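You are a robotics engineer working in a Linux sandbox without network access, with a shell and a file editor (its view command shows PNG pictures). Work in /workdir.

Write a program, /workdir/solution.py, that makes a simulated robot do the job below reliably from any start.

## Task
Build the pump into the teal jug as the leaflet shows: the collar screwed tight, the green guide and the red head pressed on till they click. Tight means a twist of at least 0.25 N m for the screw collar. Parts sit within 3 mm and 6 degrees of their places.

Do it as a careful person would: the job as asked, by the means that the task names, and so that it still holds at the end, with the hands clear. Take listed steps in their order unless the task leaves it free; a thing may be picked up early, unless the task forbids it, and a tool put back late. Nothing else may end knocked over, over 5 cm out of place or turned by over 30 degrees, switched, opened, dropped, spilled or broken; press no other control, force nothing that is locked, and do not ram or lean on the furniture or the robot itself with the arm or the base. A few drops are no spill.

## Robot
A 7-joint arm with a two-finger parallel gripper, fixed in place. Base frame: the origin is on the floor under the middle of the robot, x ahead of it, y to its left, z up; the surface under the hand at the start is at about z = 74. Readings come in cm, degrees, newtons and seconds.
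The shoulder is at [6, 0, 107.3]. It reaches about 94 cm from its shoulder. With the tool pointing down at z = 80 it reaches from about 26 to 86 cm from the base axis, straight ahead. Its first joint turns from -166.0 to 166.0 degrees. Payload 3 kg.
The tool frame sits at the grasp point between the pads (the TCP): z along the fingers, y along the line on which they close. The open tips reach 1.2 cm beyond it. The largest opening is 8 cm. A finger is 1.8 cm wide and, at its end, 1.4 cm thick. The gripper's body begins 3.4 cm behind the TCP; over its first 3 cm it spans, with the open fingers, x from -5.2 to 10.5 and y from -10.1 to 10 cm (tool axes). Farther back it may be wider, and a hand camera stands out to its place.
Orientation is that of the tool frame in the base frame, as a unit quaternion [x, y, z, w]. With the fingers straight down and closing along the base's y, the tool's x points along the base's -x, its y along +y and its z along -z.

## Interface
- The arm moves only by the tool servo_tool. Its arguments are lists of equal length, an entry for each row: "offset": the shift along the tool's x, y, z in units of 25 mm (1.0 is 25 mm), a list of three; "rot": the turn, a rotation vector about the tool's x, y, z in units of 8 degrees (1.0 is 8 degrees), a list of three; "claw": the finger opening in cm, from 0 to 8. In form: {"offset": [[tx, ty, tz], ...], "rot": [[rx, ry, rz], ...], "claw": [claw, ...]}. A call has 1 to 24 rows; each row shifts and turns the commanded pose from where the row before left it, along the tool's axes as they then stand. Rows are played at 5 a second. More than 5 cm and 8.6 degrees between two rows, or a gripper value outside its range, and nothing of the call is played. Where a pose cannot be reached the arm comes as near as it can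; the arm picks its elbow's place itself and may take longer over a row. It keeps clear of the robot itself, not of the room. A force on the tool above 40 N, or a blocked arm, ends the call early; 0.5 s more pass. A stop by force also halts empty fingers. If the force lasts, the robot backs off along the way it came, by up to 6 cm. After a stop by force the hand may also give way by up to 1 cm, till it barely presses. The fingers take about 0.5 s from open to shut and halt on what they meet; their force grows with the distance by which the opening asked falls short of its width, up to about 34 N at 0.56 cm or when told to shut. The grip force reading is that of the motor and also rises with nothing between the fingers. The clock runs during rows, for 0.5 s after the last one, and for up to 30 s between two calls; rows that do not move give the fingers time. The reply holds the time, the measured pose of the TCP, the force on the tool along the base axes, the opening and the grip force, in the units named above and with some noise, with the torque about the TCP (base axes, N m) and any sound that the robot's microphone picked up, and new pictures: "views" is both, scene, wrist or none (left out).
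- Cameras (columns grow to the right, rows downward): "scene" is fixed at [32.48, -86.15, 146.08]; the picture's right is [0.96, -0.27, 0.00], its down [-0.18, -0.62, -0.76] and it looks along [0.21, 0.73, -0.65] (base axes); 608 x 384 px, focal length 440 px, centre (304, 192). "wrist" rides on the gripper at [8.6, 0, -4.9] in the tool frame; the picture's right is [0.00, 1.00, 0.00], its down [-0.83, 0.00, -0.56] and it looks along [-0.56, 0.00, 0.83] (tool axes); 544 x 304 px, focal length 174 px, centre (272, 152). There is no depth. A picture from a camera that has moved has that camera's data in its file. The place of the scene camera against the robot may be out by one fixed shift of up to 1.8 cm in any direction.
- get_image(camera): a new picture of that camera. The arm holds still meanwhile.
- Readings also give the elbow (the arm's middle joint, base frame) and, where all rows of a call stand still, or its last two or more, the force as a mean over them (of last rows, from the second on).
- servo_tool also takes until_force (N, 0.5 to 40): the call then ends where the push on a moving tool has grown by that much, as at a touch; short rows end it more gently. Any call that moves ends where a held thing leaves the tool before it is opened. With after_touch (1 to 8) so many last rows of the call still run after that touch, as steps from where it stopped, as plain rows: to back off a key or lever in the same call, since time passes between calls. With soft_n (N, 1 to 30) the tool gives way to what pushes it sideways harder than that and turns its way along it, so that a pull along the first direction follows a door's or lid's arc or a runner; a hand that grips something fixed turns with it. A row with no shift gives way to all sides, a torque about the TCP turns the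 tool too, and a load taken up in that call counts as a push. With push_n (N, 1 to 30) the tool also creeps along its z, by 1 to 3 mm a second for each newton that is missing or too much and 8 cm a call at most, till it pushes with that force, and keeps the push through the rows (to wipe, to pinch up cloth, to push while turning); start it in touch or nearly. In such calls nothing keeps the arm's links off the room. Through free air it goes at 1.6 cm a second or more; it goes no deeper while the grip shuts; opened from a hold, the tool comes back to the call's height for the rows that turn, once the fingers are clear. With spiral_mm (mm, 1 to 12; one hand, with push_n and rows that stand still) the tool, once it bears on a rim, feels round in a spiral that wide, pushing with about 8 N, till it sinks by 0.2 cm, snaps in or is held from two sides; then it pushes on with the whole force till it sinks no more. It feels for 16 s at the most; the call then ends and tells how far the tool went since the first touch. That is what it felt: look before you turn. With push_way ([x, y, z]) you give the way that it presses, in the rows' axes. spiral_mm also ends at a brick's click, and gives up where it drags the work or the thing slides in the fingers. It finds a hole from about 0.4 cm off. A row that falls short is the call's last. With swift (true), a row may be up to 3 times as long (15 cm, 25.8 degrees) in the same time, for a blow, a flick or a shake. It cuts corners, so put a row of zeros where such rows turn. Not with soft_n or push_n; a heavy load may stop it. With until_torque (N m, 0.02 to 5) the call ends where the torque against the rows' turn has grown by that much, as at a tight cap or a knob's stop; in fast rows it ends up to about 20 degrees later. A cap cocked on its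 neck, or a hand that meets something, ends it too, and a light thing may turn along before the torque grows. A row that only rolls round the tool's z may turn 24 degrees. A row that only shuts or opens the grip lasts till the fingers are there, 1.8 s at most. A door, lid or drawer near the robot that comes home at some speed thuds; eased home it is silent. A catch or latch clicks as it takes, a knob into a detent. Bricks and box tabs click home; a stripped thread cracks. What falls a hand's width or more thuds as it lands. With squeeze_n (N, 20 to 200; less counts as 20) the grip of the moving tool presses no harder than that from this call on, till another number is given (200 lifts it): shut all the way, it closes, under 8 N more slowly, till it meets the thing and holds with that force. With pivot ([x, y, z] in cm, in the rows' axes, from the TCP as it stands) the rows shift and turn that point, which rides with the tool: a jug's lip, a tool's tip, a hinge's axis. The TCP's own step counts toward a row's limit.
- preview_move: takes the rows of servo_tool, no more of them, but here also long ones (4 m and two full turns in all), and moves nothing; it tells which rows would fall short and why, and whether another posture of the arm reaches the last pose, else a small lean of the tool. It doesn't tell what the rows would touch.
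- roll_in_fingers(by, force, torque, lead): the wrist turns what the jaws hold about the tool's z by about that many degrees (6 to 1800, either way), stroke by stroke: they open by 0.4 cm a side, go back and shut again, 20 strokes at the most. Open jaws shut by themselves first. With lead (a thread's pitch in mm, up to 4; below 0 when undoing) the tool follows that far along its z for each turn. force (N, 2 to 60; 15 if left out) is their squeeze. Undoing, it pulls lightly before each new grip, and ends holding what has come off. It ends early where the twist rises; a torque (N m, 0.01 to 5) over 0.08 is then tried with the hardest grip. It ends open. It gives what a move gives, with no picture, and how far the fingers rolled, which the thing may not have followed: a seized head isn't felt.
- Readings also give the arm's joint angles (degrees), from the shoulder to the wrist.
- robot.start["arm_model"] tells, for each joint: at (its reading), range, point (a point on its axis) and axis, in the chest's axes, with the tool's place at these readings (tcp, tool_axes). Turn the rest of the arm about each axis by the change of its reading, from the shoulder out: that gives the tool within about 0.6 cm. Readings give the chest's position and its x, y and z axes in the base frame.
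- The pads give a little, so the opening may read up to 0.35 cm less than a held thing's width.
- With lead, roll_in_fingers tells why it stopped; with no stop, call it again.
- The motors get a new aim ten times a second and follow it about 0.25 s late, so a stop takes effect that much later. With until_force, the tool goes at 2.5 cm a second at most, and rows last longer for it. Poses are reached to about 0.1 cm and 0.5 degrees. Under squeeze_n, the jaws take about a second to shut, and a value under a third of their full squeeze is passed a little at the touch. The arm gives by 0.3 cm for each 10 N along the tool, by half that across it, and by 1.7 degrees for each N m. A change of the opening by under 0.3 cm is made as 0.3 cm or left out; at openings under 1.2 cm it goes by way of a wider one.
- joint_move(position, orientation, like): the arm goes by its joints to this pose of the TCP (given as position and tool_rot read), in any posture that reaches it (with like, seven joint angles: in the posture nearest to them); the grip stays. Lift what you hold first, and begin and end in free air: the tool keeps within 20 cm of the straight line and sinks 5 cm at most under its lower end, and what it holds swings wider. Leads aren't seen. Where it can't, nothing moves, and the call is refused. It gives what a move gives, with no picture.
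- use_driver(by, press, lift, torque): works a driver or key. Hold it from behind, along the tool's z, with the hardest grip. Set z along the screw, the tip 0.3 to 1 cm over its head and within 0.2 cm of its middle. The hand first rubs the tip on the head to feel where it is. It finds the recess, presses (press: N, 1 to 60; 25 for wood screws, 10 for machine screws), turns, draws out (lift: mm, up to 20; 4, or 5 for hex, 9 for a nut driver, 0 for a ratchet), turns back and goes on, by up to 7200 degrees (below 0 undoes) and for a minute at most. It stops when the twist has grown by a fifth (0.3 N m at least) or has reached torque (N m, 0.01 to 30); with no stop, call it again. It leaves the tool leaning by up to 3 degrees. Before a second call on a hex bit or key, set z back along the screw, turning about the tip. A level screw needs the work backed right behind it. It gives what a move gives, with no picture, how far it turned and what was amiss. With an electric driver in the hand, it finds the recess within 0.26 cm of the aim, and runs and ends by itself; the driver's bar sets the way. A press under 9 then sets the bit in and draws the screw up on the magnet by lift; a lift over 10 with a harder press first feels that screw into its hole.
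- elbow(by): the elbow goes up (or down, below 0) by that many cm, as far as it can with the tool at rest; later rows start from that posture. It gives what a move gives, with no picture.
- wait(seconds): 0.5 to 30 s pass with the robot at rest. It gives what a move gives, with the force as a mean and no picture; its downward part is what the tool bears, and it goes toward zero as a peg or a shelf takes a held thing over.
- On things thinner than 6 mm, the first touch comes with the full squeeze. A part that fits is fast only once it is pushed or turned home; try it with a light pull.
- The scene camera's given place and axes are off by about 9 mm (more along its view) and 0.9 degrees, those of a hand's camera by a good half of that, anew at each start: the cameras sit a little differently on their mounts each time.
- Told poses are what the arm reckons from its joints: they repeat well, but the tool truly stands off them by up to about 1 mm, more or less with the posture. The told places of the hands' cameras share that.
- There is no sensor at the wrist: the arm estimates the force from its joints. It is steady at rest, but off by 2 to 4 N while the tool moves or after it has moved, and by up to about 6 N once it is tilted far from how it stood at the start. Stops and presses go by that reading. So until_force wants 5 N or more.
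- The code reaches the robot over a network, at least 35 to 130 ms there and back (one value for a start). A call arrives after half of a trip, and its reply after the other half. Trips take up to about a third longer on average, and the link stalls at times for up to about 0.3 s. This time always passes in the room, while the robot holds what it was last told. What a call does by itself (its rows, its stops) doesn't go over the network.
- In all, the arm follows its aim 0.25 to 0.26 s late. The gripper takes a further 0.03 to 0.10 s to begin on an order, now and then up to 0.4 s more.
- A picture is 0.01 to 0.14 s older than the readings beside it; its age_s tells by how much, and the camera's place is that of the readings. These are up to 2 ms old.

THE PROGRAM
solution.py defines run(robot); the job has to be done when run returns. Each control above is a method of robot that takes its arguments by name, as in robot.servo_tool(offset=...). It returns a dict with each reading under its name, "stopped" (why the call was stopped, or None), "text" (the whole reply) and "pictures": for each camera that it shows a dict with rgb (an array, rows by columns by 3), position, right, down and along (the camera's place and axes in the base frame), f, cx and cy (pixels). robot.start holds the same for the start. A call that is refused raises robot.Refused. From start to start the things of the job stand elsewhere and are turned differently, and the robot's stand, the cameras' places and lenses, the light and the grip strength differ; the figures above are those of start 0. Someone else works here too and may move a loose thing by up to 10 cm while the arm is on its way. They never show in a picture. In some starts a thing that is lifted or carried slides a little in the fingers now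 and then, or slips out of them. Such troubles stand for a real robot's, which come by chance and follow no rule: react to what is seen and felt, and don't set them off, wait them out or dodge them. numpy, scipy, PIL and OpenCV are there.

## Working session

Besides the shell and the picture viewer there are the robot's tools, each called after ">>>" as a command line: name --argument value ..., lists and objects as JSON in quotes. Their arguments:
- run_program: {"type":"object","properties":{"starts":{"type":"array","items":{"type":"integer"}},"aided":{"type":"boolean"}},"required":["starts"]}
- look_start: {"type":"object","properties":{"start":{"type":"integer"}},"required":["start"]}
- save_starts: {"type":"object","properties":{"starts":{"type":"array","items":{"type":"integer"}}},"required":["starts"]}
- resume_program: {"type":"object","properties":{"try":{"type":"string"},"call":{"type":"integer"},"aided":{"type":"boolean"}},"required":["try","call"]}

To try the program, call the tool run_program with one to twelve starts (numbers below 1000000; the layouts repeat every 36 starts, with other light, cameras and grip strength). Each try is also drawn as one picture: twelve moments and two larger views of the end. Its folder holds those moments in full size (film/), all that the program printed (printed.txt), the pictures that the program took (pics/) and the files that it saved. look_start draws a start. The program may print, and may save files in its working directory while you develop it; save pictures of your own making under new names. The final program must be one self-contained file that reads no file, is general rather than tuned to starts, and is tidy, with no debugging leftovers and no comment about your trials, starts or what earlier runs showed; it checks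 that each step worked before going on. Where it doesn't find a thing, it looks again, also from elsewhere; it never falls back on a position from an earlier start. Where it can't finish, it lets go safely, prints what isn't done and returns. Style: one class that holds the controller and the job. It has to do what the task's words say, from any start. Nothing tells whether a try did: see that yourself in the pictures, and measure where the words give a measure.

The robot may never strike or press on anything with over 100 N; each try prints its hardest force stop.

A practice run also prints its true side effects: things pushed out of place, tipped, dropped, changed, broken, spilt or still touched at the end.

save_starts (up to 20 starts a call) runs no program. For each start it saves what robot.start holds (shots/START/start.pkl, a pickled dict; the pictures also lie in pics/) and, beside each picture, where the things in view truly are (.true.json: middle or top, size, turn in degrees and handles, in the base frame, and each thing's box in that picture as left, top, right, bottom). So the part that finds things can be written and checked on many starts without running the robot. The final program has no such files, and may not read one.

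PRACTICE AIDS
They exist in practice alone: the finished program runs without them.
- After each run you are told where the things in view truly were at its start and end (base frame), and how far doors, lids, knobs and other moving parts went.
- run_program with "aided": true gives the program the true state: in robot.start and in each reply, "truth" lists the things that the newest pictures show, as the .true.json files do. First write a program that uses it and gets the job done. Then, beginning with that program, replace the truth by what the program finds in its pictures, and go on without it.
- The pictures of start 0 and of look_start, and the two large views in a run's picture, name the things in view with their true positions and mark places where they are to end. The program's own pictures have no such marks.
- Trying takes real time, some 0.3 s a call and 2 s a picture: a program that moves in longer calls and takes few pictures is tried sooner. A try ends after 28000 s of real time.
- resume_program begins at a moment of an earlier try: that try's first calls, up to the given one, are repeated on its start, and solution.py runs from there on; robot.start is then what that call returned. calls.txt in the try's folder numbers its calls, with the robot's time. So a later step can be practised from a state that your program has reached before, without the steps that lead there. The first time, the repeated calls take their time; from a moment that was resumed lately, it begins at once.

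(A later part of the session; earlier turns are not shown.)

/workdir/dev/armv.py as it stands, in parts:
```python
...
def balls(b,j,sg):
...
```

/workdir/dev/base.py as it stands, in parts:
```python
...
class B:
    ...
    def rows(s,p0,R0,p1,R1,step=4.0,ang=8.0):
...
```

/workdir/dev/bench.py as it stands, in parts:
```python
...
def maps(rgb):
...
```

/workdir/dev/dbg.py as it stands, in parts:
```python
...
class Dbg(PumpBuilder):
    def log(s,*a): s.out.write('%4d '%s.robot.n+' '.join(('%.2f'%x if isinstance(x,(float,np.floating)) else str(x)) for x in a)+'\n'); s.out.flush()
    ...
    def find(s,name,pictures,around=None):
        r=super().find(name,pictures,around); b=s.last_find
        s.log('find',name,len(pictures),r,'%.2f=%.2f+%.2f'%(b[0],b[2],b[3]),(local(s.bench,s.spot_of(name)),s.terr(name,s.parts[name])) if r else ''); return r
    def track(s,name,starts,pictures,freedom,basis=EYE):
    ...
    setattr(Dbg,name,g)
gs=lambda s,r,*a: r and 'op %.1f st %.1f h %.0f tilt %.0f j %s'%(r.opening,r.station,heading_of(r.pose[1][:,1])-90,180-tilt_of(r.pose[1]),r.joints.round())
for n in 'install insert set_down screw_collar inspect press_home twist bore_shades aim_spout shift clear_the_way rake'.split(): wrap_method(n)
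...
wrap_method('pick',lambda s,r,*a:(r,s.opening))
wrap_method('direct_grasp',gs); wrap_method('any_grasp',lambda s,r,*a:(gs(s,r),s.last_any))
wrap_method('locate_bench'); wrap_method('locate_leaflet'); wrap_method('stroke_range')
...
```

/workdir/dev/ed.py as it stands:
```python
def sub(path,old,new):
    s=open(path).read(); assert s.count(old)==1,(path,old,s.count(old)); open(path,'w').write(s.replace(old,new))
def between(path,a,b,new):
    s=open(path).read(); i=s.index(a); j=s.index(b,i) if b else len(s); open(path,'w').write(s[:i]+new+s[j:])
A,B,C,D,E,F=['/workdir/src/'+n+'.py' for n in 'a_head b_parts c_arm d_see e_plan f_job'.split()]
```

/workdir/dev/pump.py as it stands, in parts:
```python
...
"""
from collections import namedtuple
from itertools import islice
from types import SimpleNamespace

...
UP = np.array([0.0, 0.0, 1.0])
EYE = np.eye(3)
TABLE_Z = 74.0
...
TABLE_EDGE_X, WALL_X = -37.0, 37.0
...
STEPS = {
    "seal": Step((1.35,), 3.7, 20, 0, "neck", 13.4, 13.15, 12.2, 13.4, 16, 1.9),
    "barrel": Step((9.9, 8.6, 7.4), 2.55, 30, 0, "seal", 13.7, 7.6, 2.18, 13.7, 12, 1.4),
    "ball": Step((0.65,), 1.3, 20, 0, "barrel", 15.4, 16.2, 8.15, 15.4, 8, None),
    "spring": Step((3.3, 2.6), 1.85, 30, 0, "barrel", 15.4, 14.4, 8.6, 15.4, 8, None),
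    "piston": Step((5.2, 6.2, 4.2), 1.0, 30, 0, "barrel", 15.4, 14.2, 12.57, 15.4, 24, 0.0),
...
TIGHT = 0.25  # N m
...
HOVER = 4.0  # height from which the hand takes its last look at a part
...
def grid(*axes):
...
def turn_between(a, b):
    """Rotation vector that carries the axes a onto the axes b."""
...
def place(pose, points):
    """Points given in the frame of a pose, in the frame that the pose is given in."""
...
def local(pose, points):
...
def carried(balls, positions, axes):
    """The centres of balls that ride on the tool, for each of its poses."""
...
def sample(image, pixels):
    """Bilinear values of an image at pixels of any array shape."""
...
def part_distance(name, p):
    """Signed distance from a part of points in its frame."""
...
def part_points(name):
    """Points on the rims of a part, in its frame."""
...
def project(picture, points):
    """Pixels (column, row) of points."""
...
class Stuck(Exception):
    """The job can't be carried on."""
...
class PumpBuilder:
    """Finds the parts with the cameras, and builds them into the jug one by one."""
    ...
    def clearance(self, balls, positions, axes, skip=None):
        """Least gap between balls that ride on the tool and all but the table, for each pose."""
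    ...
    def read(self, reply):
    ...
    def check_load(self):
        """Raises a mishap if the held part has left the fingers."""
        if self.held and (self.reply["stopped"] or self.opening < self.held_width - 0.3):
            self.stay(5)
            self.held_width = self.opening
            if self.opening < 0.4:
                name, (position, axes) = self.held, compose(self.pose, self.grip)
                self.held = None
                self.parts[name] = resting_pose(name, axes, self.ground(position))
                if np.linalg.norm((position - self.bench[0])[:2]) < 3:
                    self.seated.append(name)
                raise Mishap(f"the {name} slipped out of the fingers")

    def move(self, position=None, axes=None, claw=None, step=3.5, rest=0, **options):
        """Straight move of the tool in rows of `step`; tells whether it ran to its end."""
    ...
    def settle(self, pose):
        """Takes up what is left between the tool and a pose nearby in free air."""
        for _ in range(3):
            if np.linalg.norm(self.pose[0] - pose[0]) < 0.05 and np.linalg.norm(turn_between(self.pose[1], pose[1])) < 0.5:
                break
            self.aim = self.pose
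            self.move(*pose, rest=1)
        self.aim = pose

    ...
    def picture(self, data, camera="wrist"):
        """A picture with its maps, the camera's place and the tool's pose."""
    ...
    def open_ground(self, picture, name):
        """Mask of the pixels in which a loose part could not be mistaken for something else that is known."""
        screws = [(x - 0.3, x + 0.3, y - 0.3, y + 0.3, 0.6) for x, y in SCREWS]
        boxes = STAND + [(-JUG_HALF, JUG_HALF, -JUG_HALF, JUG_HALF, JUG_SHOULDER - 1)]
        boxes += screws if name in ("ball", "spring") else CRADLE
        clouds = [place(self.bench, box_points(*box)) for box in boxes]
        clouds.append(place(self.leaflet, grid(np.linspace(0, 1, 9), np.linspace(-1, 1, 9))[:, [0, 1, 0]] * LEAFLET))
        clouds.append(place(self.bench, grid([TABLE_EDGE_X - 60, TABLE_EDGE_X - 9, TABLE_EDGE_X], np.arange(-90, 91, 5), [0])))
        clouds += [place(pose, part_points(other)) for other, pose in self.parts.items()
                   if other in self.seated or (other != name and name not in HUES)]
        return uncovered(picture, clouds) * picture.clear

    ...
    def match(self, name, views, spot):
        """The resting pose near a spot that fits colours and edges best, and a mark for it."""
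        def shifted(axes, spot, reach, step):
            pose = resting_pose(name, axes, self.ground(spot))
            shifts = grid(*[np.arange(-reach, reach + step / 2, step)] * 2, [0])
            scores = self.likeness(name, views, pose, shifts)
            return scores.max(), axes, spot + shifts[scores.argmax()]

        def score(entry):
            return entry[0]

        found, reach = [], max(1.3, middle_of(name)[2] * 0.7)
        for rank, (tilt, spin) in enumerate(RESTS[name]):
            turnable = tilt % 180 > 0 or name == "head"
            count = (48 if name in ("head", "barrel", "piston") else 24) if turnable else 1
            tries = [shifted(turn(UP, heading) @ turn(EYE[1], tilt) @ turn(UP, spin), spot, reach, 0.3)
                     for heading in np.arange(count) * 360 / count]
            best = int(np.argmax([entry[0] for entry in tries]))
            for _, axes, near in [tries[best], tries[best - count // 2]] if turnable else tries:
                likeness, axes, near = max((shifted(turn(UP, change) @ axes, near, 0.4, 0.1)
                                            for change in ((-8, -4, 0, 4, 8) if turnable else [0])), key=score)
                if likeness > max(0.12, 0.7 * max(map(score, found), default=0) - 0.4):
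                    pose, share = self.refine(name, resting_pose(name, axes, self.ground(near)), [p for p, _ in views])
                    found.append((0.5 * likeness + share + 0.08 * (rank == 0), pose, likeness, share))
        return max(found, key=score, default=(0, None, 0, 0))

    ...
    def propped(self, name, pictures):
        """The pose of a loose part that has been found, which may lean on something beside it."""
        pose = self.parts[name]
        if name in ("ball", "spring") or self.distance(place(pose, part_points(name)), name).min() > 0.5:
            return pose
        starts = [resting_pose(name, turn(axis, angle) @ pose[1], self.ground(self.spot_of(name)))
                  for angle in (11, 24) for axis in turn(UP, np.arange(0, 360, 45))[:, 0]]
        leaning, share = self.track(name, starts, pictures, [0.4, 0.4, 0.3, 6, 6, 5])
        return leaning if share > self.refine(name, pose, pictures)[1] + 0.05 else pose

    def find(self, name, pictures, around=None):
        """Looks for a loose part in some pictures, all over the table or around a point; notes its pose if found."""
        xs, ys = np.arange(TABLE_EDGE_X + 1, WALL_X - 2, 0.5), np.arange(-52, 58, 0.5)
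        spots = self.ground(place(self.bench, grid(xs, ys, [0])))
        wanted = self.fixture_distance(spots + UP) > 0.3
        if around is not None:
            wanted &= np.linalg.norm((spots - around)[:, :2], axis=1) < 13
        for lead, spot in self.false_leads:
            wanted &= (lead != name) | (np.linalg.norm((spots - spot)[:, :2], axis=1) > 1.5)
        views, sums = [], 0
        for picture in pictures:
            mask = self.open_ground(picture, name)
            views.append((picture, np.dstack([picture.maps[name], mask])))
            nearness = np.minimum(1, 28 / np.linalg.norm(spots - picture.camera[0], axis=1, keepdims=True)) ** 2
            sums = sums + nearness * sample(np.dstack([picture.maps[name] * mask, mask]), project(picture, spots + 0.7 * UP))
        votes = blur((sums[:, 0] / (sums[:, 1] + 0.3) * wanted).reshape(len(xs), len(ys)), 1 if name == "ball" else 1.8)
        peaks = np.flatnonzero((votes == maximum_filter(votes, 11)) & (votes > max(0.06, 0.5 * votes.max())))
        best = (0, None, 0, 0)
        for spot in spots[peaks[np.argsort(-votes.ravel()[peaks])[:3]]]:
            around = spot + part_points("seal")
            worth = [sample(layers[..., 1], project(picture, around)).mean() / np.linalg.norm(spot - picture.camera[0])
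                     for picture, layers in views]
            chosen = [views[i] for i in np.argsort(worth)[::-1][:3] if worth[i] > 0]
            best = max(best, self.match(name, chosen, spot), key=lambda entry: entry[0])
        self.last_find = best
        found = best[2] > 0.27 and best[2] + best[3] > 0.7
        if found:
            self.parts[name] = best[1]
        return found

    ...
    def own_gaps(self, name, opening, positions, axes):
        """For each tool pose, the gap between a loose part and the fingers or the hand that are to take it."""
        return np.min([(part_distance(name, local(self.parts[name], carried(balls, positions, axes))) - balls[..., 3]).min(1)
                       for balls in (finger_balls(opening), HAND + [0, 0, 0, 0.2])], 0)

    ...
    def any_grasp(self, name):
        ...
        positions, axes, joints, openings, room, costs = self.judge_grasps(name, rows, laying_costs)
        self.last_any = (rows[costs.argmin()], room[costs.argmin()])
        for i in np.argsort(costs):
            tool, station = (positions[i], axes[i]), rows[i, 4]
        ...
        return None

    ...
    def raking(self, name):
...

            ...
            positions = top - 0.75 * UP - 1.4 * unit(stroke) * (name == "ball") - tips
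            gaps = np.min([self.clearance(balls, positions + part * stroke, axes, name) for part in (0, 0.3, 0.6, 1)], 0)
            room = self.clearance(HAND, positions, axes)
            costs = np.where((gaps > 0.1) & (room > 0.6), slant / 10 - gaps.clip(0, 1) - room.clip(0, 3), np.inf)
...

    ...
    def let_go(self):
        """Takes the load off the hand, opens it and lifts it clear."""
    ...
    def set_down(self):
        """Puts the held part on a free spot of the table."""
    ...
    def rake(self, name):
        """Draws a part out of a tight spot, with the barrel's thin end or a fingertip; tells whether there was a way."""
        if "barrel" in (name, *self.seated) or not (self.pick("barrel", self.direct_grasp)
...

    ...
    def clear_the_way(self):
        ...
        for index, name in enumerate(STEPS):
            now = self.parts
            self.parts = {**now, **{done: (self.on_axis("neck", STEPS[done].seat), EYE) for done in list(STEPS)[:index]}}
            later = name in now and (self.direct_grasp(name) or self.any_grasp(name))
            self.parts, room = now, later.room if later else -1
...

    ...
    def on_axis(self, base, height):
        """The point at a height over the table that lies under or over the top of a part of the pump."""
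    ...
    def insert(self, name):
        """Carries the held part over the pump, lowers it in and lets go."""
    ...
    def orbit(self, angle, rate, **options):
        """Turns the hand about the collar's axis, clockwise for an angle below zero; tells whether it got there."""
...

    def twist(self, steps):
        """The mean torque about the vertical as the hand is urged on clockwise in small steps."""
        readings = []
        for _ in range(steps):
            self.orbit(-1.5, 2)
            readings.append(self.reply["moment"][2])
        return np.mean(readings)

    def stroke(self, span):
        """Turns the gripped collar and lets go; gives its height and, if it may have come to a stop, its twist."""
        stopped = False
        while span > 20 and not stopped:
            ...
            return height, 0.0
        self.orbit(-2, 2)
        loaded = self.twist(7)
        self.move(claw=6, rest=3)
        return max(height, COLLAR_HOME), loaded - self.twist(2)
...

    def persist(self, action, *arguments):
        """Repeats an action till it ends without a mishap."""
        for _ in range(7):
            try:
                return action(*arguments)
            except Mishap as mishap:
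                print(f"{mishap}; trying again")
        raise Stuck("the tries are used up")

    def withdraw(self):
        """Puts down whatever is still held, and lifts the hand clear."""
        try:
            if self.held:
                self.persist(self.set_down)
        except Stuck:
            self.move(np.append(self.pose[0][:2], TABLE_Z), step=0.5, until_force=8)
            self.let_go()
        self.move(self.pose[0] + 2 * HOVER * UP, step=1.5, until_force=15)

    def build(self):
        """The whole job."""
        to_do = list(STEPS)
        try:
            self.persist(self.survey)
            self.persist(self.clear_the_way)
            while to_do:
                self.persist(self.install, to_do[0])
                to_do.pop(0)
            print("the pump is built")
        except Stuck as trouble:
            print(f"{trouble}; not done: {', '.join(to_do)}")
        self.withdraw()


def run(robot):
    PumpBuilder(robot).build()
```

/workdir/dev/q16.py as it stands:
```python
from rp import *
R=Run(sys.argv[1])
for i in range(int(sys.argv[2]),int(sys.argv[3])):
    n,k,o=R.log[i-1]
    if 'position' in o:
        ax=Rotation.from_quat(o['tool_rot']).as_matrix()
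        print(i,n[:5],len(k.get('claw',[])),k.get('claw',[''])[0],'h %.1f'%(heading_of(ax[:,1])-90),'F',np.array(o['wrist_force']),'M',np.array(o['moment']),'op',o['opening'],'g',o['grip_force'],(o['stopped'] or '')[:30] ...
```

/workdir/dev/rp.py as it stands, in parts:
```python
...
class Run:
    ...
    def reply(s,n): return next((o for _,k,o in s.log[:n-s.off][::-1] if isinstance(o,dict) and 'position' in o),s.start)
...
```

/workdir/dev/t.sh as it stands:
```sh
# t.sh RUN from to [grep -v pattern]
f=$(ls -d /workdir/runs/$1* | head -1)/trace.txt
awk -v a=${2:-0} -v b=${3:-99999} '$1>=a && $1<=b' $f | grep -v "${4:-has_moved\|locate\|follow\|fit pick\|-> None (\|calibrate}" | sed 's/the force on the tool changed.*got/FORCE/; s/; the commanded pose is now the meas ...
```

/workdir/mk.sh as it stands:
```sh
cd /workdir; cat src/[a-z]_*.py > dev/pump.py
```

View /workdir/runs/035_start12/film.png

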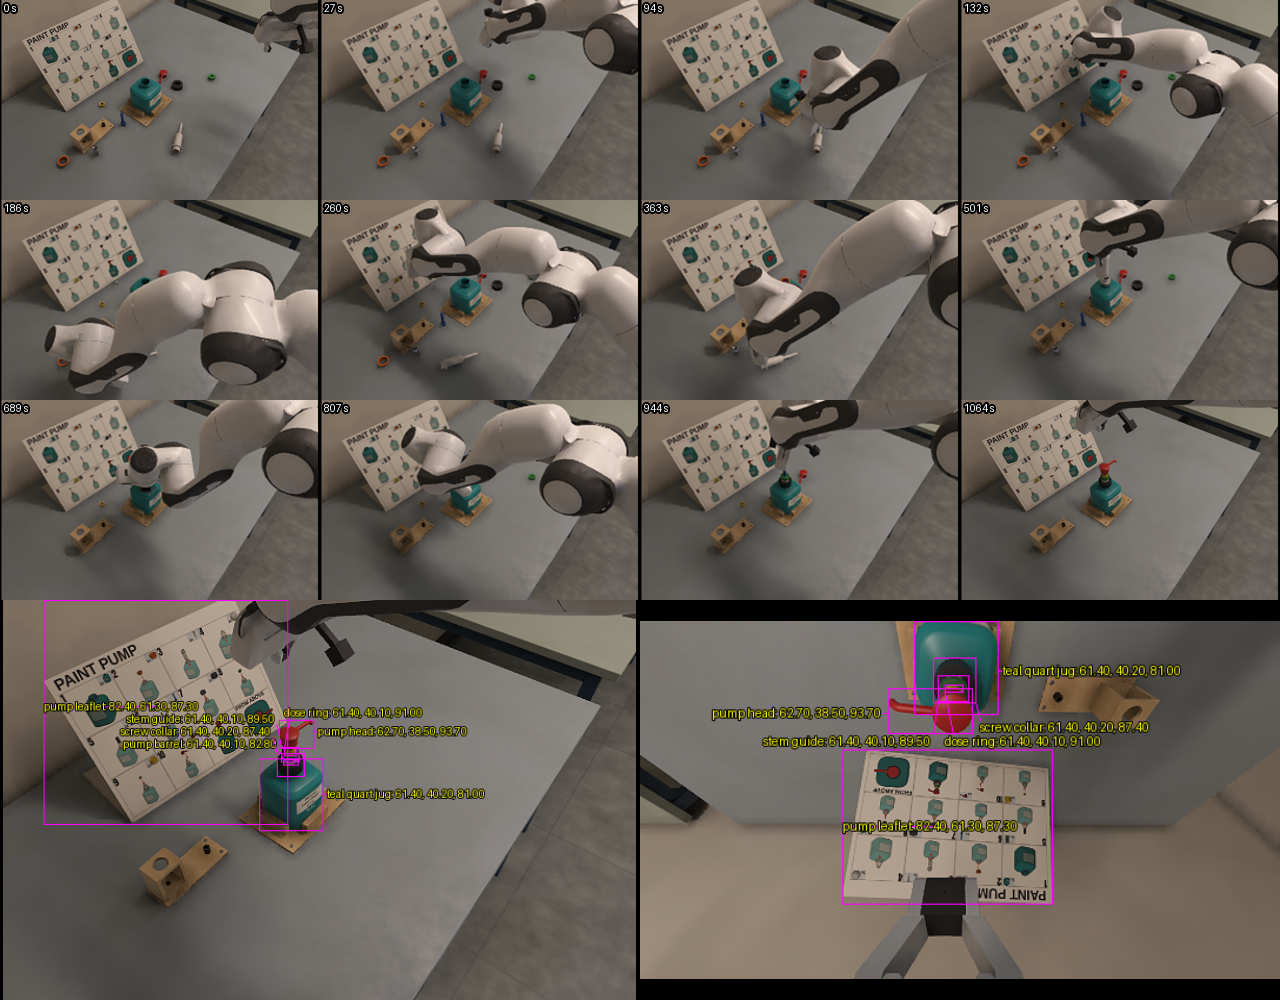

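```bash
cd /workdir/dev; export OMP_NUM_THREADS=1; grep -il "crack" ../runs/0*/trace.txt ../runs/0*/calls.txt 2>/dev/null | head -3; cat > q17.py <<'EOF'
from rp import *
for s,n in [(8,455),(11,346),(14,424),(14,441),(27,355),(27,373),(29,371),(30,307),(30,327),(32,353),(34,356),(35,427)]:
    R=Run('036_start%d'%s); o=[R.log[i-1][2] for i in range(n-11,n+1)]
    print(s,'stop' if o[0]['stopped'] else '    ',np.array([x['moment'][2] for x in o]),o[3]['grip_force'])
EOF
python q17.py; python q16.py 036_start34 0 1; sh t.sh 036_start34 266 282; sh t.sh 036_start29 62 71
```

```text
8 stop [-0.34 -0.11  0.02  0.63  0.62  0.51  0.66  0.55  0.46 -0.24 -0.34 -0.35] 27.1
11 stop [-0.34 -0.02  0.55  0.63  0.42  0.51  0.57  0.39  0.45 -0.16 -0.22 -0.15] 27.3
14      [-0.07  0.17  0.12  0.17  0.12  0.25  0.23  0.38  0.31 -0.02 -0.02  0.11] 34.5
14 stop [0.17 0.29 0.49 1.09 1.52 1.49 1.46 0.61 1.34 0.12 0.14 0.11] 32.6
27      [-0.16  0.01  0.03  0.09  0.17  0.13  0.03  0.09  0.02  0.   -0.08 -0.11] 26.1
27 stop [0.13 0.59 0.7  0.85 0.7  0.61 0.73 0.75 0.72 0.09 0.09 0.05] 26.6
29 stop [-0.22 -0.04  0.22  0.39  1.16  0.91  0.79  0.77  0.69 -0.06 -0.14 -0.11] 33.5
30      [ 0.01  0.02  0.16  0.08  0.1   0.14  0.03  0.04  0.04  0.   -0.08 -0.04] 25.4
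30 stop [-0.08  0.09  0.45  0.38  0.42  0.18  0.16  0.3   0.44 -0.1  -0.14 -0.06] 24.8
32 stop [-0.03  0.16  0.78  0.71  0.9   0.57  0.5   0.38  0.34 -0.06 -0.05  0.03] 29.3
34 stop [0.31 0.44 0.88 1.06 1.22 1.19 1.09 1.13 1.22 0.2  0.3  0.21] 29.5
35      [ 0.49  0.72  0.77  0.56  0.77  0.32  0.44  0.16  0.18  0.04  0.06 -0.03] 30.0
0 servo 6 0.0 h 0.2 F [-0.3 -0.3 -1.6] M [ 0.37 -0.02 -0.05] op 0.0 g 0.1 
 269 fit measure_grip collar 1 share 0.84 d [-0.01 -0.01 -0.03] [-0. -0.28 -0. ] err [ 0.02 -0.05 0.01] tilt 0.4/0
 273 | stopped in row 23: the force on the tool passed its limit at 40 N (the readings are from after the stop) z 15.27 F [-6.7 -1.4 -1.4]
 277 let_go -> [ 0.09 0.06 13.31]
 277 stroke_range -> ((155.0), 220.0, ([ 32.88, 18.8 , -18.54, 129.79, -73.17, 17.31, -69.93]))
 64 let_go -> [ 0.04 0.01 13.22]
 67 | stopped in row 10: FORCE z 15.84 F [ 0.5 0.3 -0.2]
 68 | stopped in row 6: the force on the tool passed its limit at 40 N (the readings are from after the stop) z 14.96 F [ 1.4 -1.9 0.2]
 69 push 30 -> [ 0.04 0.03 14.95]
```

```bash
cd /workdir/dev; export OMP_NUM_THREADS=1
cat > e5.py <<'EOF'
from ed import *
between(F,"    def twist(self, steps):","    def stroke(",'''    def twist(self, steps):
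        """The torque about the vertical as the hand is urged on clockwise in small steps, till there is ample."""
        ample, readings = self.reply["moment"][2] + 3 * TIGHT, []
        for _ in range(steps):
            self.orbit(-1.5, 2)
            readings.append(self.reply["moment"][2])
            if readings[-1] > ample:
                return readings[-1]
        return np.mean(readings[steps // 4:])

''')
sub(F,'''        self.orbit(-2, 2)
        loaded = self.twist(7)
''','''        loaded = self.twist(8)
''')
sub(C,'''                if np.linalg.norm((position - self.bench[0])[:2]) < 3:
''','''                if list(STEPS).index(name) == len(self.seated) - 1 and np.hypot(*local(self.bench, position)[:2]) < 3:
''')
sub(C,'''            if np.linalg.norm(self.pose[0] - pose[0]) < 0.05 and np.linalg.norm(turn_between(self.pose[1], pose[1])) < 0.5:
''','''            shift, spin = pose[0] - self.pose[0], turn_between(self.pose[1], pose[1])
            if np.linalg.norm(shift) < 0.05 and np.linalg.norm(spin) < 0.5:
''')
sub(D,'''        clouds.append(place(self.bench, grid([TABLE_EDGE_X - 60, TABLE_EDGE_X - 9, TABLE_EDGE_X], np.arange(-90, 91, 5), [0])))
''','''        clouds.append(place(self.bench, grid(TABLE_EDGE_X - np.array([60, 9, 0]), np.arange(-90, 91, 5), [0])))
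''')
sub(D,'''            sums = sums + nearness * sample(np.dstack([picture.maps[name] * mask, mask]), project(picture, spots + 0.7 * UP))
''','''            pixels = project(picture, spots + 0.7 * UP)
            sums = sums + nearness * sample(np.dstack([picture.maps[name] * mask, mask]), pixels)
''')
sub(D,'''            around = spot + part_points("seal")
            worth = [sample(layers[..., 1], project(picture, around)).mean() / np.linalg.norm(spot - picture.camera[0])
''','''            patch = spot + part_points("seal")
            worth = [sample(layers[..., 1], project(picture, patch)).mean() / np.linalg.norm(spot - picture.camera[0])
''')
sub(D,'''        self.last_find = best
        found = best[2] > 0.27 and best[2] + best[3] > 0.7
        if found:
            self.parts[name] = best[1]
''','''        _, pose, likeness, share = best
        found = likeness > 0.27 and likeness + share > 0.7
        if found:
            self.parts[name] = pose
''')
sub(D,'"""The resting pose near a spot that fits colours and edges best, and a mark for it."""','"""The resting pose near a spot that fits colours and edges best: its mark, pose, likeness and share."""')
sub(E,'''        self.last_any = (rows[costs.argmin()], room[costs.argmin()])
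''','')
sub(E,'''        return np.min([(part_distance(name, local(self.parts[name], carried(balls, positions, axes))) - balls[..., 3]).min(1)
''','''        pose = self.parts[name]
        return np.min([(part_distance(name, local(pose, carried(balls, positions, axes))) - balls[..., 3]).min(1)
''')
sub(E,'''            gaps = np.min([self.clearance(balls, positions + part * stroke, axes, name) for part in (0, 0.3, 0.6, 1)], 0)
''','''            gaps = np.min([self.clearance(balls, positions + t * stroke, axes, name) for t in (0, 0.3, 0.6, 1)], 0)
''')
sub(F,'"""Draws a part out of a tight spot, with the barrel\'s thin end or a fingertip; tells whether there was a way."""','"""Draws a part out of a tight spot with the barrel\'s thin end or a fingertip; False if there is no way."""')
sub(F,'''            now = self.parts
            self.parts = {**now, **{done: (self.on_axis("neck", STEPS[done].seat), EYE) for done in list(STEPS)[:index]}}
''','''            now = self.parts
            self.parts = now | {done: (self.on_axis("neck", STEPS[done].seat), EYE) for done in list(STEPS)[:index]}
''')
between(F,"    def persist(",None,'''    def persist(self, action, *arguments):
        """Repeats an action till it ends without a mishap."""
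        for _ in range(7):
            try:
                return action(*arguments)
            except (Mishap, self.robot.Refused) as mishap:
                print(f"{mishap}; trying again")
        raise Stuck("the tries are used up")

    def withdraw(self):
        """Puts down whatever is still held, if need be right where it is, and lifts the hand clear."""
        with suppress(Stuck, Mishap):
            if self.held:
                self.set_down()
        with suppress(Mishap):
            if self.held:
                self.move(np.append(self.pose[0][:2], TABLE_Z), step=0.5, until_force=8)
                self.let_go()
        self.move(self.pose[0] + 2 * HOVER * UP, step=1.5, until_force=15)

    def build(self):
        """The whole job."""
        to_do = list(STEPS)
        try:
            self.persist(self.survey)
            self.persist(self.clear_the_way)
            while to_do:
                self.persist(self.install, to_do[0])
                to_do.pop(0)
            print("the pump is built")
        except Stuck as trouble:
            print(f"{trouble}; not done: {', '.join(to_do)}")
        self.withdraw()


def run(robot):
    PumpBuilder(robot).build()
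''')
sub(A,"from collections import namedtuple\n","from collections import namedtuple\nfrom contextlib import suppress\n")
G='/workdir/dev/dbg.py'
sub(G,"r=super().find(name,pictures,around); b=s.last_find","r=super().find(name,pictures,around)")
sub(G,"r,'%.2f=%.2f+%.2f'%(b[0],b[2],b[3]),","r,")
sub(G,"lambda s,r,*a:(gs(s,r),s.last_any))","gs)")
sub(G,"'op %.1f st %.1f h %.0f tilt %.0f j %s'%(r.opening,","'room %.2f op %.1f st %.1f h %.0f tilt %.0f j %s'%(r.room,r.opening,")
EOF
python e5.py; sh ../mk.sh; awk 'length>120{print FILENAME": "FNR": "length}' ../src/*.py
python - <<'EOF'
import ast,re
src=open('pump.py').read(); t=ast.parse(src)
names=[n.name for n in ast.walk(t) if isinstance(n,(ast.FunctionDef,ast.ClassDef))]+[x.id for n in t.body if isinstance(n,ast.Assign) for tg in n.targets for x in ast.walk(tg) if isinstance(x,ast.Name)]+[a.asname or a.name for n in t.body if isinstance(n,(ast.Import,ast.ImportFrom)) for a in n.names]
print('unused',[n for n in names if len(re.findall(r'\b'+n+r'\b',src))<2])
print('attrs once',[a for a in set(re.findall(r'self\.(\w+)',src)) if len(re.findall(r'\b'+a+r'\b',src))<2])
print(len(src.splitlines()))
EOF
cat > ../solution.py <<'EOF'
import sys
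sys.path.insert(0,'/workdir/dev')
from drop import run
EOF
```

```text
unused ['__init__']
attrs once []
1677
```

>>> run_program --starts '[41,52,62,64,39,46,58,67]' --aided true

```text
start 41: the program ran to its end; ended at 1256 s after 796 calls; force stops 0; side effects: none; picture: runs/037_start41/film.png
truly, at the start (base frame, cm): neck seal middle [73.5, 13.3, 74.7], turned 12.0 degrees; pump barrel middle [81.4, 6.6, 75.3], turned 3.0 degrees; pump spring middle [71.9, -23.7, 76.0], turned -172.0 degrees; pump piston middle [66.9, 11.6, 77.5], turned -121.0 degrees; dose ring middle [49.0, -20.5, 74.6], turned -47.0 degrees; screw collar middle [62.9, -45.7, 75.0], turned 80.0 degrees; stem guide middle [54.7, -41.1, 74.8], turned -106.0 degrees; pump head middle [67.3, -57.6, 75.2], turned 69.0 degrees; teal quart jug middle [61.8, -25.0, 81.0], turned -90.0 degrees
truly, at the end (base frame, cm): pump barrel middle [61.9, -25.0, 82.8], turned -15.0 degrees; dose ring middle [61.9, -25.0, 91.0], turned -139.0 degrees; screw collar middle [61.8, -25.0, 87.4], turned 159.0 degrees; stem guide middle [61.9, -25.0, 89.5], turned 155.0 degrees; pump head middle [61.7, -27.1, 93.7], turned -95.0 degrees; teal quart jug middle [61.8, -25.0, 81.0], turned -95.0 degrees; pump leaflet middle [90.9, -31.0, 87.3], turned -101.0 degrees
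the seal slipped out of the fingers; trying again
the barrel slipped out of the fingers; trying again
the ball slipped out of the fingers; trying again
the spring slipped out of the fingers; trying again
the piston slipped out of the fingers; trying again
the collar slipped out of the fingers; trying again
the guide slipped out of the fingers; trying again
the guide slipped out of the fingers; trying again
the ring slipped out of the fingers; trying again
the head slipped out of the fingers; trying again
the spout pointed off its heading; trying again
the pump is built
real 1431 s
calls 796

start 52: the program ran to its end; ended at 1360 s after 826 calls; force stops 0; side effects: none; picture: runs/037_start52/film.png
truly, at the start (base frame, cm): neck seal middle [55.0, 46.3, 74.7], turned -157.0 degrees; pump barrel middle [40.0, 67.9, 75.5], turned 162.0 degrees; pump spring middle [29.6, 60.8, 76.0], turned 73.0 degrees; pump piston middle [21.8, 69.2, 77.5], turned -88.0 degrees; dose ring middle [43.8, 32.6, 74.6], turned -179.0 degrees; screw collar middle [50.3, 23.5, 75.0], turned 137.0 degrees; stem guide middle [57.7, 52.8, 74.8], turned 120.0 degrees; pump head middle [68.1, 42.4, 75.2], turned 83.0 degrees; teal quart jug middle [40.2, 54.3, 81.0], turned -45.0 degrees
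truly, at the end (base frame, cm): dose ring middle [40.2, 54.4, 91.0], turned -67.0 degrees; screw collar middle [40.2, 54.3, 87.4], turned 89.0 degrees; stem guide middle [40.2, 54.4, 89.5], turned -23.0 degrees; pump head middle [41.6, 52.8, 93.7], turned -50.0 degrees; teal quart jug middle [40.2, 54.3, 81.0], turned -50.0 degrees; pump leaflet middle [55.2, 81.6, 87.3], turned -46.0 degrees
the seal slipped out of the fingers; trying again
the seal can't go in as it is held; trying again
the barrel slipped out of the fingers; trying again
the ball slipped out of the fingers; trying again
the spring slipped out of the fingers; trying again
the piston slipped out of the fingers; trying again
the collar slipped out of the fingers; trying again
the guide slipped out of the fingers; trying again
the ring slipped out of the fingers; trying again
the head slipped out of the fingers; trying again
the spout pointed off its heading; trying again
the pump is built
real 1500 s
calls 826

start 62: the program ran to its end; ended at 1113 s after 709 calls; force stops 1, the hardest at 40 N; side effects: none; picture: runs/037_start62/film.png
truly, at the start (base frame, cm): neck seal middle [58.4, 1.6, 74.7], turned 12.0 degrees; pump barrel middle [57.8, 57.0, 75.3], turned -8.0 degrees; pump spring middle [51.4, 32.6, 76.0], turned 180.0 degrees; pump piston middle [75.3, 35.7, 77.5], turned -150.0 degrees; dose ring middle [50.1, 7.3, 74.6], turned 138.0 degrees; screw collar middle [44.8, -5.0, 75.0], turned -41.0 degrees; stem guide middle [65.2, -6.6, 74.8], turned -95.0 degrees; pump head middle [46.6, 22.3, 75.2], turned -88.0 degrees; teal quart jug middle [61.8, 15.0, 81.0], turned -90.0 degrees
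truly, at the end (base frame, cm): pump barrel middle [61.8, 15.0, 82.8], turned 2.0 degrees; pump spring middle [61.8, 15.0, 84.6], turned 21.0 degrees; pump piston middle [63.7, 17.4, 87.9], turned 132.0 degrees; dose ring middle [50.1, 7.3, 74.6], turned 138.0 degrees; screw collar middle [44.8, -5.0, 75.0], turned -41.0 degrees; stem guide middle [65.2, -6.6, 74.8], turned -95.0 degrees; pump head middle [46.6, 22.3, 75.2], turned -88.0 degrees; teal quart jug middle [61.8, 15.0, 81.0], turned -90.0 degrees; pump leaflet middle [88.7, 9.6, 87.3], turned -79.0 degrees
the seal slipped out of the fingers; trying again
the barrel slipped out of the fingers; trying again
the ball slipped out of the fingers; trying again
the spring slipped out of the fingers; trying again
the piston slipped out of the fingers; trying again
the piston isn't in the pump; trying again
the piston is nowhere to be seen; trying again
the piston is nowhere to be seen; trying again
the piston is nowhere to be seen; trying again
the piston is nowhere to be seen; trying again
the piston is nowhere to be seen; trying again
the tries are used up; not done: piston, collar, guide, ring, head
real 973 s
calls 709

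start 64: the program ran to its end; ended at 1172 s after 736 calls; force stops 0; side effects: none; picture: runs/037_start64/film.png
truly, at the start (base frame, cm): neck seal middle [24.3, 50.5, 74.7], turned -16.0 degrees; pump barrel middle [24.3, 61.5, 75.3], turned 166.0 degrees; pump spring middle [9.8, 77.8, 76.0], turned 65.0 degrees; pump piston middle [36.4, 64.6, 77.5], turned -77.0 degrees; dose ring middle [68.8, 40.7, 74.6], turned -41.0 degrees; screw collar middle [56.3, 52.6, 75.0], turned 147.0 degrees; stem guide middle [49.2, 38.6, 74.8], turned 91.0 degrees; pump head middle [26.9, 34.3, 75.2], turned -63.0 degrees; teal quart jug middle [40.2, 54.3, 81.0], turned -45.0 degrees
truly, at the end (base frame, cm): dose ring middle [40.1, 54.4, 91.0], turned -136.0 degrees; screw collar middle [40.2, 54.3, 87.4], turned 17.0 degrees; stem guide middle [40.1, 54.4, 89.5], turned -175.0 degrees; pump head middle [41.5, 52.8, 93.7], turned -50.0 degrees; teal quart jug middle [40.2, 54.3, 81.0], turned -50.0 degrees; pump leaflet middle [63.6, 70.1, 87.3], turned -51.0 degrees
the seal slipped out of the fingers; trying again
the barrel slipped out of the fingers; trying again
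the ball slipped out of the fingers; trying again
the spring slipped out of the fingers; trying again
the piston slipped out of the fingers; trying again
the collar slipped out of the fingers; trying again
the guide slipped out of the fingers; trying again
the ring slipped out of the fingers; trying again
the head slipped out of the fingers; trying again
the spout pointed off its heading; trying again
the pump is built
real 1372 s
calls 736

start 39: the program ran to its end; ended at 1270 s after 810 calls; force stops 1, the hardest at 40 N; side effects: none; picture: runs/037_start39/film.png
truly, at the start (base frame, cm): neck seal middle [58.2, 31.1, 74.7], turned 8.0 degrees; pump barrel middle [42.1, 10.7, 75.3], turned 93.0 degrees; valve ball middle [55.2, -2.1, 75.2], turned -123.0 degrees; pump spring middle [55.1, 22.7, 76.0], turned -77.0 degrees; pump piston middle [58.7, 36.2, 77.5], turned -4.0 degrees; dose ring middle [65.4, -22.0, 74.6], turned -39.0 degrees; screw collar middle [74.6, -5.2, 75.0], turned -54.0 degrees; stem guide middle [45.2, -13.3, 74.8], turned 22.0 degrees; pump head middle [70.3, -29.0, 75.2], turned 40.0 degrees; teal quart jug middle [61.8, 5.0, 81.0], turned -90.0 degrees
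truly, at the end (base frame, cm): pump barrel middle [61.8, 5.0, 82.8], turned 171.0 degrees; dose ring middle [61.8, 5.0, 91.0], turned 92.0 degrees; screw collar middle [61.8, 5.0, 87.4], turned 2.0 degrees; stem guide middle [61.8, 5.0, 89.5], turned -71.0 degrees; pump head middle [61.7, 3.0, 93.7], turned -95.0 degrees; teal quart jug middle [61.8, 5.0, 81.0], turned -95.0 degrees; pump leaflet middle [91.2, 9.7, 87.3], turned -87.0 degrees
the seal slipped out of the fingers; trying again
the barrel slipped out of the fingers; trying again
the ball slipped out of the fingers; trying again
the spring slipped out of the fingers; trying again
the piston slipped out of the fingers; trying again
the collar slipped out of the fingers; trying again
the guide slipped out of the fingers; trying again
the ring slipped out of the fingers; trying again
the head slipped out of the fingers; trying again
the spout pointed off its heading; trying again
the pump is built
real 1451 s
calls 810

start 46: the program ran to its end; ended at 1301 s after 837 calls; force stops 0; side effects: none; picture: runs/037_start46/film.png
truly, at the start (base frame, cm): neck seal middle [57.0, 26.3, 74.7], turned 136.0 degrees; pump barrel middle [42.9, 31.4, 75.3], turned 90.0 degrees; valve ball middle [46.4, 3.0, 74.6], turned 7.0 degrees; pump spring middle [63.4, 33.1, 76.0], turned 124.0 degrees; pump piston middle [49.5, 21.6, 77.5], turned 104.0 degrees; dose ring middle [55.7, -15.0, 74.6], turned -119.0 degrees; screw collar middle [44.3, 7.7, 75.0], turned 167.0 degrees; stem guide middle [73.0, 7.9, 74.8], turned -101.0 degrees; pump head middle [59.7, -4.7, 75.2], turned -173.0 degrees; teal quart jug middle [61.8, 10.0, 81.0], turned -90.0 degrees
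truly, at the end (base frame, cm): dose ring middle [61.8, 9.9, 91.0], turned 8.0 degrees; screw collar middle [61.8, 10.0, 87.4], turned 80.0 degrees; stem guide middle [61.8, 9.9, 89.5], turned -25.0 degrees; pump head middle [61.7, 7.9, 93.7], turned -95.0 degrees; teal quart jug middle [61.8, 10.0, 81.0], turned -95.0 degrees; pump leaflet middle [88.3, 11.9, 87.3], turned -90.0 degrees
the seal slipped out of the fingers; trying again
the barrel slipped out of the fingers; trying again
the ball slipped out of the fingers; trying again
the spring slipped out of the fingers; trying again
the piston slipped out of the fingers; trying again
the collar slipped out of the fingers; trying again
the guide slipped out of the fingers; trying again
the ring slipped out of the fingers; trying again
the head slipped out of the fingers; trying again
the spout pointed off its heading; trying again
the pump is built
real 1443 s
calls 837

start 58: the program ran to its end; ended at 1600 s after 967 calls; force stops 2, the hardest at 40 N; side effects: none; picture: runs/037_start58/film.png
truly, at the start (base frame, cm): neck seal middle [42.9, 53.7, 74.7], turned -64.0 degrees; pump barrel middle [28.9, 69.0, 75.3], turned 123.0 degrees; pump spring middle [49.7, 47.5, 76.0], turned 40.0 degrees; pump piston middle [21.8, 52.6, 77.5], turned 17.0 degrees; dose ring middle [62.6, 66.2, 74.6], turned 14.0 degrees; screw collar middle [54.3, 33.2, 75.0], turned -140.0 degrees; stem guide middle [73.4, 54.1, 74.8], turned 64.0 degrees; pump head middle [80.2, 28.7, 75.2], turned 25.0 degrees; teal quart jug middle [57.8, 50.8, 81.0], turned -45.0 degrees
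truly, at the end (base frame, cm): dose ring middle [57.9, 50.8, 91.0], turned 168.0 degrees; screw collar middle [57.8, 50.8, 87.4], turned -48.0 degrees; stem guide middle [57.9, 50.8, 89.5], turned 135.0 degrees; pump head middle [59.3, 49.3, 93.7], turned -48.0 degrees; teal quart jug middle [57.8, 50.8, 81.0], turned -50.0 degrees; pump leaflet middle [83.0, 69.5, 87.3], turned -52.0 degrees
the seal slipped out of the fingers; trying again
the barrel slipped out of the fingers; trying again
the ball slipped out of the fingers; trying again
the spring slipped out of the fingers; trying again
the piston slipped out of the fingers; trying again
the collar slipped out of the fingers; trying again
the guide slipped out of the fingers; trying again
the ring slipped out of the fingers; trying again
the head slipped out of the fingers; trying again
there is no way to grip the head; trying again
the spout pointed off its heading; trying again
the pump is built
real 1900 s
calls 967

start 67: the program ran to its end; ended at 1562 s after 991 calls; force stops 0; side effects: none; picture: runs/037_start67/film.png
truly, at the start (base frame, cm): neck seal middle [66.8, 49.7, 74.7], turned 56.0 degrees; pump barrel middle [43.6, 66.9, 75.3], turned 102.0 degrees; valve ball middle [48.2, 74.1, 74.6], turned 107.0 degrees; pump spring middle [39.0, 41.0, 76.0], turned 81.0 degrees; pump piston middle [33.3, 58.1, 77.5], turned -118.0 degrees; dose ring middle [56.6, 43.8, 74.6], turned -87.0 degrees; screw collar middle [35.3, 24.5, 75.0], turned -89.0 degrees; stem guide middle [61.9, 39.2, 74.8], turned 103.0 degrees; pump head middle [72.2, 40.6, 75.2], turned 177.0 degrees
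truly, at the end (base frame, cm): pump barrel middle [47.2, 54.4, 82.8], turned 13.0 degrees; dose ring middle [47.2, 54.4, 91.0], turned 161.0 degrees; screw collar middle [47.2, 54.3, 87.4], turned 156.0 degrees; stem guide middle [47.2, 54.4, 89.5], turned 101.0 degrees; pump head middle [48.5, 52.8, 93.7], turned -49.0 degrees; teal quart jug middle [47.2, 54.3, 81.0], turned -50.0 degrees; pump leaflet middle [64.2, 77.0, 87.3], turned -45.0 degrees
the seal slipped out of the fingers; trying again
the barrel slipped out of the fingers; trying again
the ball slipped out of the fingers; trying again
the spring slipped out of the fingers; trying again
the piston slipped out of the fingers; trying again
the collar slipped out of the fingers; trying again
the guide slipped out of the fingers; trying again
the ring slipped out of the fingers; trying again
the head slipped out of the fingers; trying again
there is no way to grip the head; trying again
the spout pointed off its heading; trying again
the pump is built
real 1821 s
calls 991
```

```bash
cd /workdir/dev; n=$(grep "TESTDROP piston" ../runs/037_start62/trace.txt | awk '{print $1}' | head -1); sh t.sh 037_start62 $n $((n+85)) "has_moved\|locate\|calibrate" | head -50
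```

```text
 90 find seal 2 True (([-10.83, -35.63, 0.75]), 'err [0.07 0.04 0.04] tilt 0.0/0')
 90 direct_grasp seal -> room 4.68 op 5.0 st 1.4 h 10 tilt 0 j [-25. 28. 0. 135. 0. 16. -35.]
 97 fit measure_grip seal 1 share 0.77 d [-0.02 0. -0. ] [-0.04 -0.02 -0.02] err [ 0.04 -0.03 -0.06] tilt 0.3/0
 98 pick seal -> (True, 3.64)
 103 fit measure_grip seal 1 share 0.74 d [ 0.01 -0.01 -0. ] [-0.02 0.03 0.01] err [-0.01 -0.03 0.03] tilt 0.4/0
 109 let_go -> [ 0.02 0.02 12.99]
 112 | stopped in row 11: FORCE z 15.48 F [ 1.8 0.1 -1.4]
 113 | stopped in row 4: the force on the tool passed its limit at 40 N (the readings are from after the stop) z 14.92 F [ 1. -0.8 0.6]
 114 push 30 -> [ 0.11 0.08 14.92]
 121 fit inspect seal 2 share 0.88 d [ 0.05 -0.02 0.02] [ 0.53 0.11 -0.01] err [-0.03 -0. -0.04] tilt 0.5/0
 121 inspect seal -> 0.02
 127 find barrel 2 True (([-3.88, 41.95, 1.35]), 'err [-0.08 -0.04 0.05] tilt 84.2/84')
 127 direct_grasp barrel -> room 1.50 op 3.8 st 9.9 h 82 tilt 20 j [ 38. 54. 9. 89. 14. 23. -52.]
 134 fit measure_grip barrel 1 share 0.81 d [-0. 0. -0.01] [ 0. -0.02 0.12] err [-0.03 -0.05 0.03] tilt 83.9/84
 135 pick barrel -> (True, 2.47)
 136 TESTDROP barrel [-17.47 16.66 16.15]
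 137 | heard: thud z 16.14 F [ 1.2 0.1 -0.9]
 145 find barrel 2 True (([-14.8 , 18.89, 1.32]), 'err [-0.08 -0.06 0.01] tilt 83.5/84')
 151 find barrel 2 True (([-14.8 , 18.9 , 1.29]), 'err [-0.08 -0.05 -0.02] tilt 83.8/84')
 151 direct_grasp barrel -> room 2.30 op 3.8 st 9.9 h 39 tilt 5 j [ 40. 28. -0. 138. -0. 9. 1.]
 158 fit measure_grip barrel 1 share 0.84 d [ 0.04 0. -0. ] [ 0. -0.02 0.02] err [-0.03 -0.03 -0.01] tilt 83.3/84
 159 pick barrel -> (True, 2.47)
 164 fit measure_grip barrel 1 share 0.90 d [ 0.01 -0. -0.03] [ 0.02 -0.17 0. ] err [0. 0.04 0.01] tilt 0.3/0
 172 let_go -> [0.03 0.02 5.12]
 179 push 30 -> [ 0.2 -0.01 16.59]
 186 fit inspect barrel 2 share 0.88 d [0.04 0.01 0.01] [-0.18 -0.22 0. ] err [ 0.02 0.01 -0.01] tilt 0.3/0
 186 inspect barrel -> 0.01
 189 bore_shades -> [-2.45 -2.41 -2.13 -1.94 -1.88 -1.84 -1.84 -1.94 -1.48 -0.68 -0.35 -0.38]
 197 find ball 2 True (([ 0.22, 10. , 0.65]), 'err [-0.12 -0.17 0.05] tilt 0.0/0')
 197 direct_grasp ball -> room 0.30 op 2.6 st 0.7 h -90 tilt 10 j [ 45. 44. -20. 107. 8. 36. 113.]
 206 fit measure_grip ball 1 share 0.45 d [-0.18 -0.01 -0.01] [-0. 0. -0.] err [0.03 0. 0.04] tilt 9.9/4
 207 pick ball -> (True, 1.12)
 210 TESTDROP ball [-15.53 0.67 9.84]
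 211 | heard: thud z 9.79 F [ 0.9 -0.5 -1.7]
 219 find ball 2 True (([-15.87, 0.53, 0.65]), 'err [ 0.04 -0.02 0.04] tilt 0.0/24')
 219 direct_grasp ball -> room 1.47 op 2.6 st 0.7 h 40 tilt 5 j [ 23. 24. -2. 145. -3. 16. -15.]
 227 fit measure_grip ball 1 share 0.75 d [ 0.01 -0. -0. ] [ 0. -0. -0.] err [ 0.02 -0.02 0.04] tilt 5.2/24
 228 pick ball -> (True, 1.12)
 233 fit measure_grip ball 1 share 0.60 d [0.01 0.01 0.02] [-0. -0.02 0. ] err [ 0.01 0. -0.01] tilt 0.3/20
 241 let_go -> [ 0.05 -0.03 15.2 ]
 244 bore_shades -> [-0.43 -0.56 -0.54 -0.46 -0.44 -0.61 -1.32 -2.48 -1.61 -0.62 -0.26 -0.29]
 244 inspect ball -> 0.00
 250 find spring 2 True (([-10.33, 17.58, 2. ]), 'err [-0. -0.04 -0. ] tilt 0.0/0')
 250 direct_grasp spring -> room 5.91 op 3.2 st 3.3 h 70 tilt 0 j [ 36. 31. 0. 124. 0. 25. -34.]
 257 fit measure_grip spring 1 share 0.53 d [ 0.1 0.02 -0. ] [0.01 0.01 0. ] err [-0.02 0.07 -0. ] tilt 0.1/0
 258 pick spring -> (True, 1.8)
 261 TESTDROP spring [-10.24 -20.43 15.77]
 262 | heard: thud z 15.85 F [ 0.8 0.2 -0.5]
 270 find spring 2 True (([-15.37, -31.11, 0.89]), 'err [ 0. -0.06 -0.01] tilt 90.0/90')
 276 find spring 2 True (([-15.33, -30.91, 0.89]), 'err [ 0.04 0.14 -0.01] tilt 90.3/90')awk: warning: escape sequence `\|' treated as plain `|'
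```

```bash
cd /workdir/dev; for s in 58 67; do n=$(grep "TESTDROP head" ../runs/037_start$s/trace.txt | awk '{print $1}' | head -1); sh t.sh 037_start$s $n $((n+400)) | grep "find head\|let_go\|_grasp\|rak" | cut -c1-135 | head -16; echo; done
```

```text
 815 find head 2 True (([-16.8 , 12.05, 1.62]), 'err [ 0.04 -0.01 -0.01] tilt 80.0/81 yaw -0.7')
 821 find head 2 True (([-16.85, 12.08, 1.66]), 'err [-0.02 -0.01 0.05] tilt 81.1/81 yaw -0.3')
 821 any_grasp head -> room 0.42 op 5.0 st 0.3 h -103 tilt 30 j [ 61. 46. -2. 97. -8. 66. -193.]
 835 find head 2 True (([-16.89, 11.99, 1.61]), 'err [ 0.03 -0.09 0.02] tilt 81.0/81 yaw -0.9')
 835 any_grasp head -> room 0.40 op 4.8 st 0.3 h -103 tilt 28 j [ 61. 44. -2. 99. -8. 63. -193.]
 849 find head 2 True (([-16.91, 12.02, 1.61]), 'err [-0. -0.07 0.01] tilt 81.2/81 yaw -0.5')
 849 any_grasp head -> room 0.41 op 5.3 st 0.4 h -257 tilt 54 j [ 74. 54. -7. 88. -30. 82. -13.]
 859 rake head -> False
 866 find head 2 True (([-16.82, 12.04, 1.64]), 'err [ 0.03 -0.03 0.02] tilt 79.3/81 yaw -1.5')
 872 find head 2 True (([-16.81, 12.01, 1.63]), 'err [ 0.06 -0.04 0.02] tilt 79.4/81 yaw -1.3')
 872 any_grasp head -> room 0.40 op 5.2 st 0.5 h -129 tilt 28 j [ 55. 45. 0. 96. 2. 66. -177.]
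 886 find head 2 True (([-16.8 , 11.71, 1.62]), 'err [-0.02 -0.01 0.02] tilt 81.0/81 yaw -1.2')
 886 any_grasp head -> room 0.40 op 3.8 st 0.3 h -101 tilt 30 j [ 50. 46. 7. 95. -5. 69. -203.]
 901 let_go -> [-22.58 -5.43 1.22]
 907 find head 2 True (([-20.5, 11.8, 1.2]), 'err [-0.01 -0.02 0.05] tilt 0.0/0 yaw 0.8')
 907 direct_grasp head -> room 5.80 op 4.9 st 2.1 h 40 tilt 0 j [ 57. 30. 0. 129. -0. 21. 17.]

 819 find head 2 True (([-15.3 , 23.19, 1.28]), 'err [ 0.04 0.06 -0.03] tilt 177.3/180 yaw -0.8')
 825 find head 2 True (([-15.3 , 23.2 , 1.28]), 'err [ 0.03 0.07 -0.02] tilt 177.5/180 yaw -0.9')
 831 find head 2 True (([-15.31, 23.2 , 1.28]), 'err [ 0.03 0.06 -0.01] tilt 177.7/180 yaw -0.8')
 831 any_grasp head -> room 0.40 op 4.0 st 0.7 h -251 tilt 52 j [ 86. 76. -5. 43. -17. 108. -24.]
 845 find head 2 True (([-15.32, 23.21, 1.26]), 'err [ 0.02 0.06 -0.03] tilt 177.4/180 yaw -0.8')
 845 any_grasp head -> room 0.41 op 4.1 st 0.7 h 40 tilt 53 j [ 66. 74. 5. 48. 19. 105. 26.]
 860 find head 2 True (([-15.32, 23.14, 1.26]), 'err [ 0.06 0.11 -0.04] tilt 177.8/180 yaw 0.3')
 860 any_grasp head -> room 0.41 op 4.8 st 0.5 h 3 tilt 53 j [56. 56. 10. 85. 38. 74. 39.]
 869 rake head -> False
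 875 find head 2 True (([-15.3 , 23.22, 1.27]), 'err [ 0.04 0.07 -0.01] tilt 178.0/180 yaw -0.1')
 881 find head 2 True (([-15.32, 23.18, 1.26]), 'err [ 0.03 0.04 -0.04] tilt 177.3/180 yaw -1.0')
 881 any_grasp head -> room 0.49 op 4.5 st 0.3 h -214 tilt 55 j [ 97. 59. -9. 79. -35. 82. -42.]
 897 let_go -> [-27.9 4.62 1.86]
 903 find head 2 True (([-17.44, 23.52, 1.64]), 'err [ 0.05 0.05 -0.04] tilt 79.9/81 yaw 0.4')
 909 find head 2 True (([-17.45, 23.52, 1.67]), 'err [0.06 0.04 0.01] tilt 79.8/81 yaw 0.7')
 909 any_grasp head -> room 0.41 op 4.9 st 0.3 h -196 tilt 44 j [ 99. 46. -13. 103. -43. 53. -42.]
```

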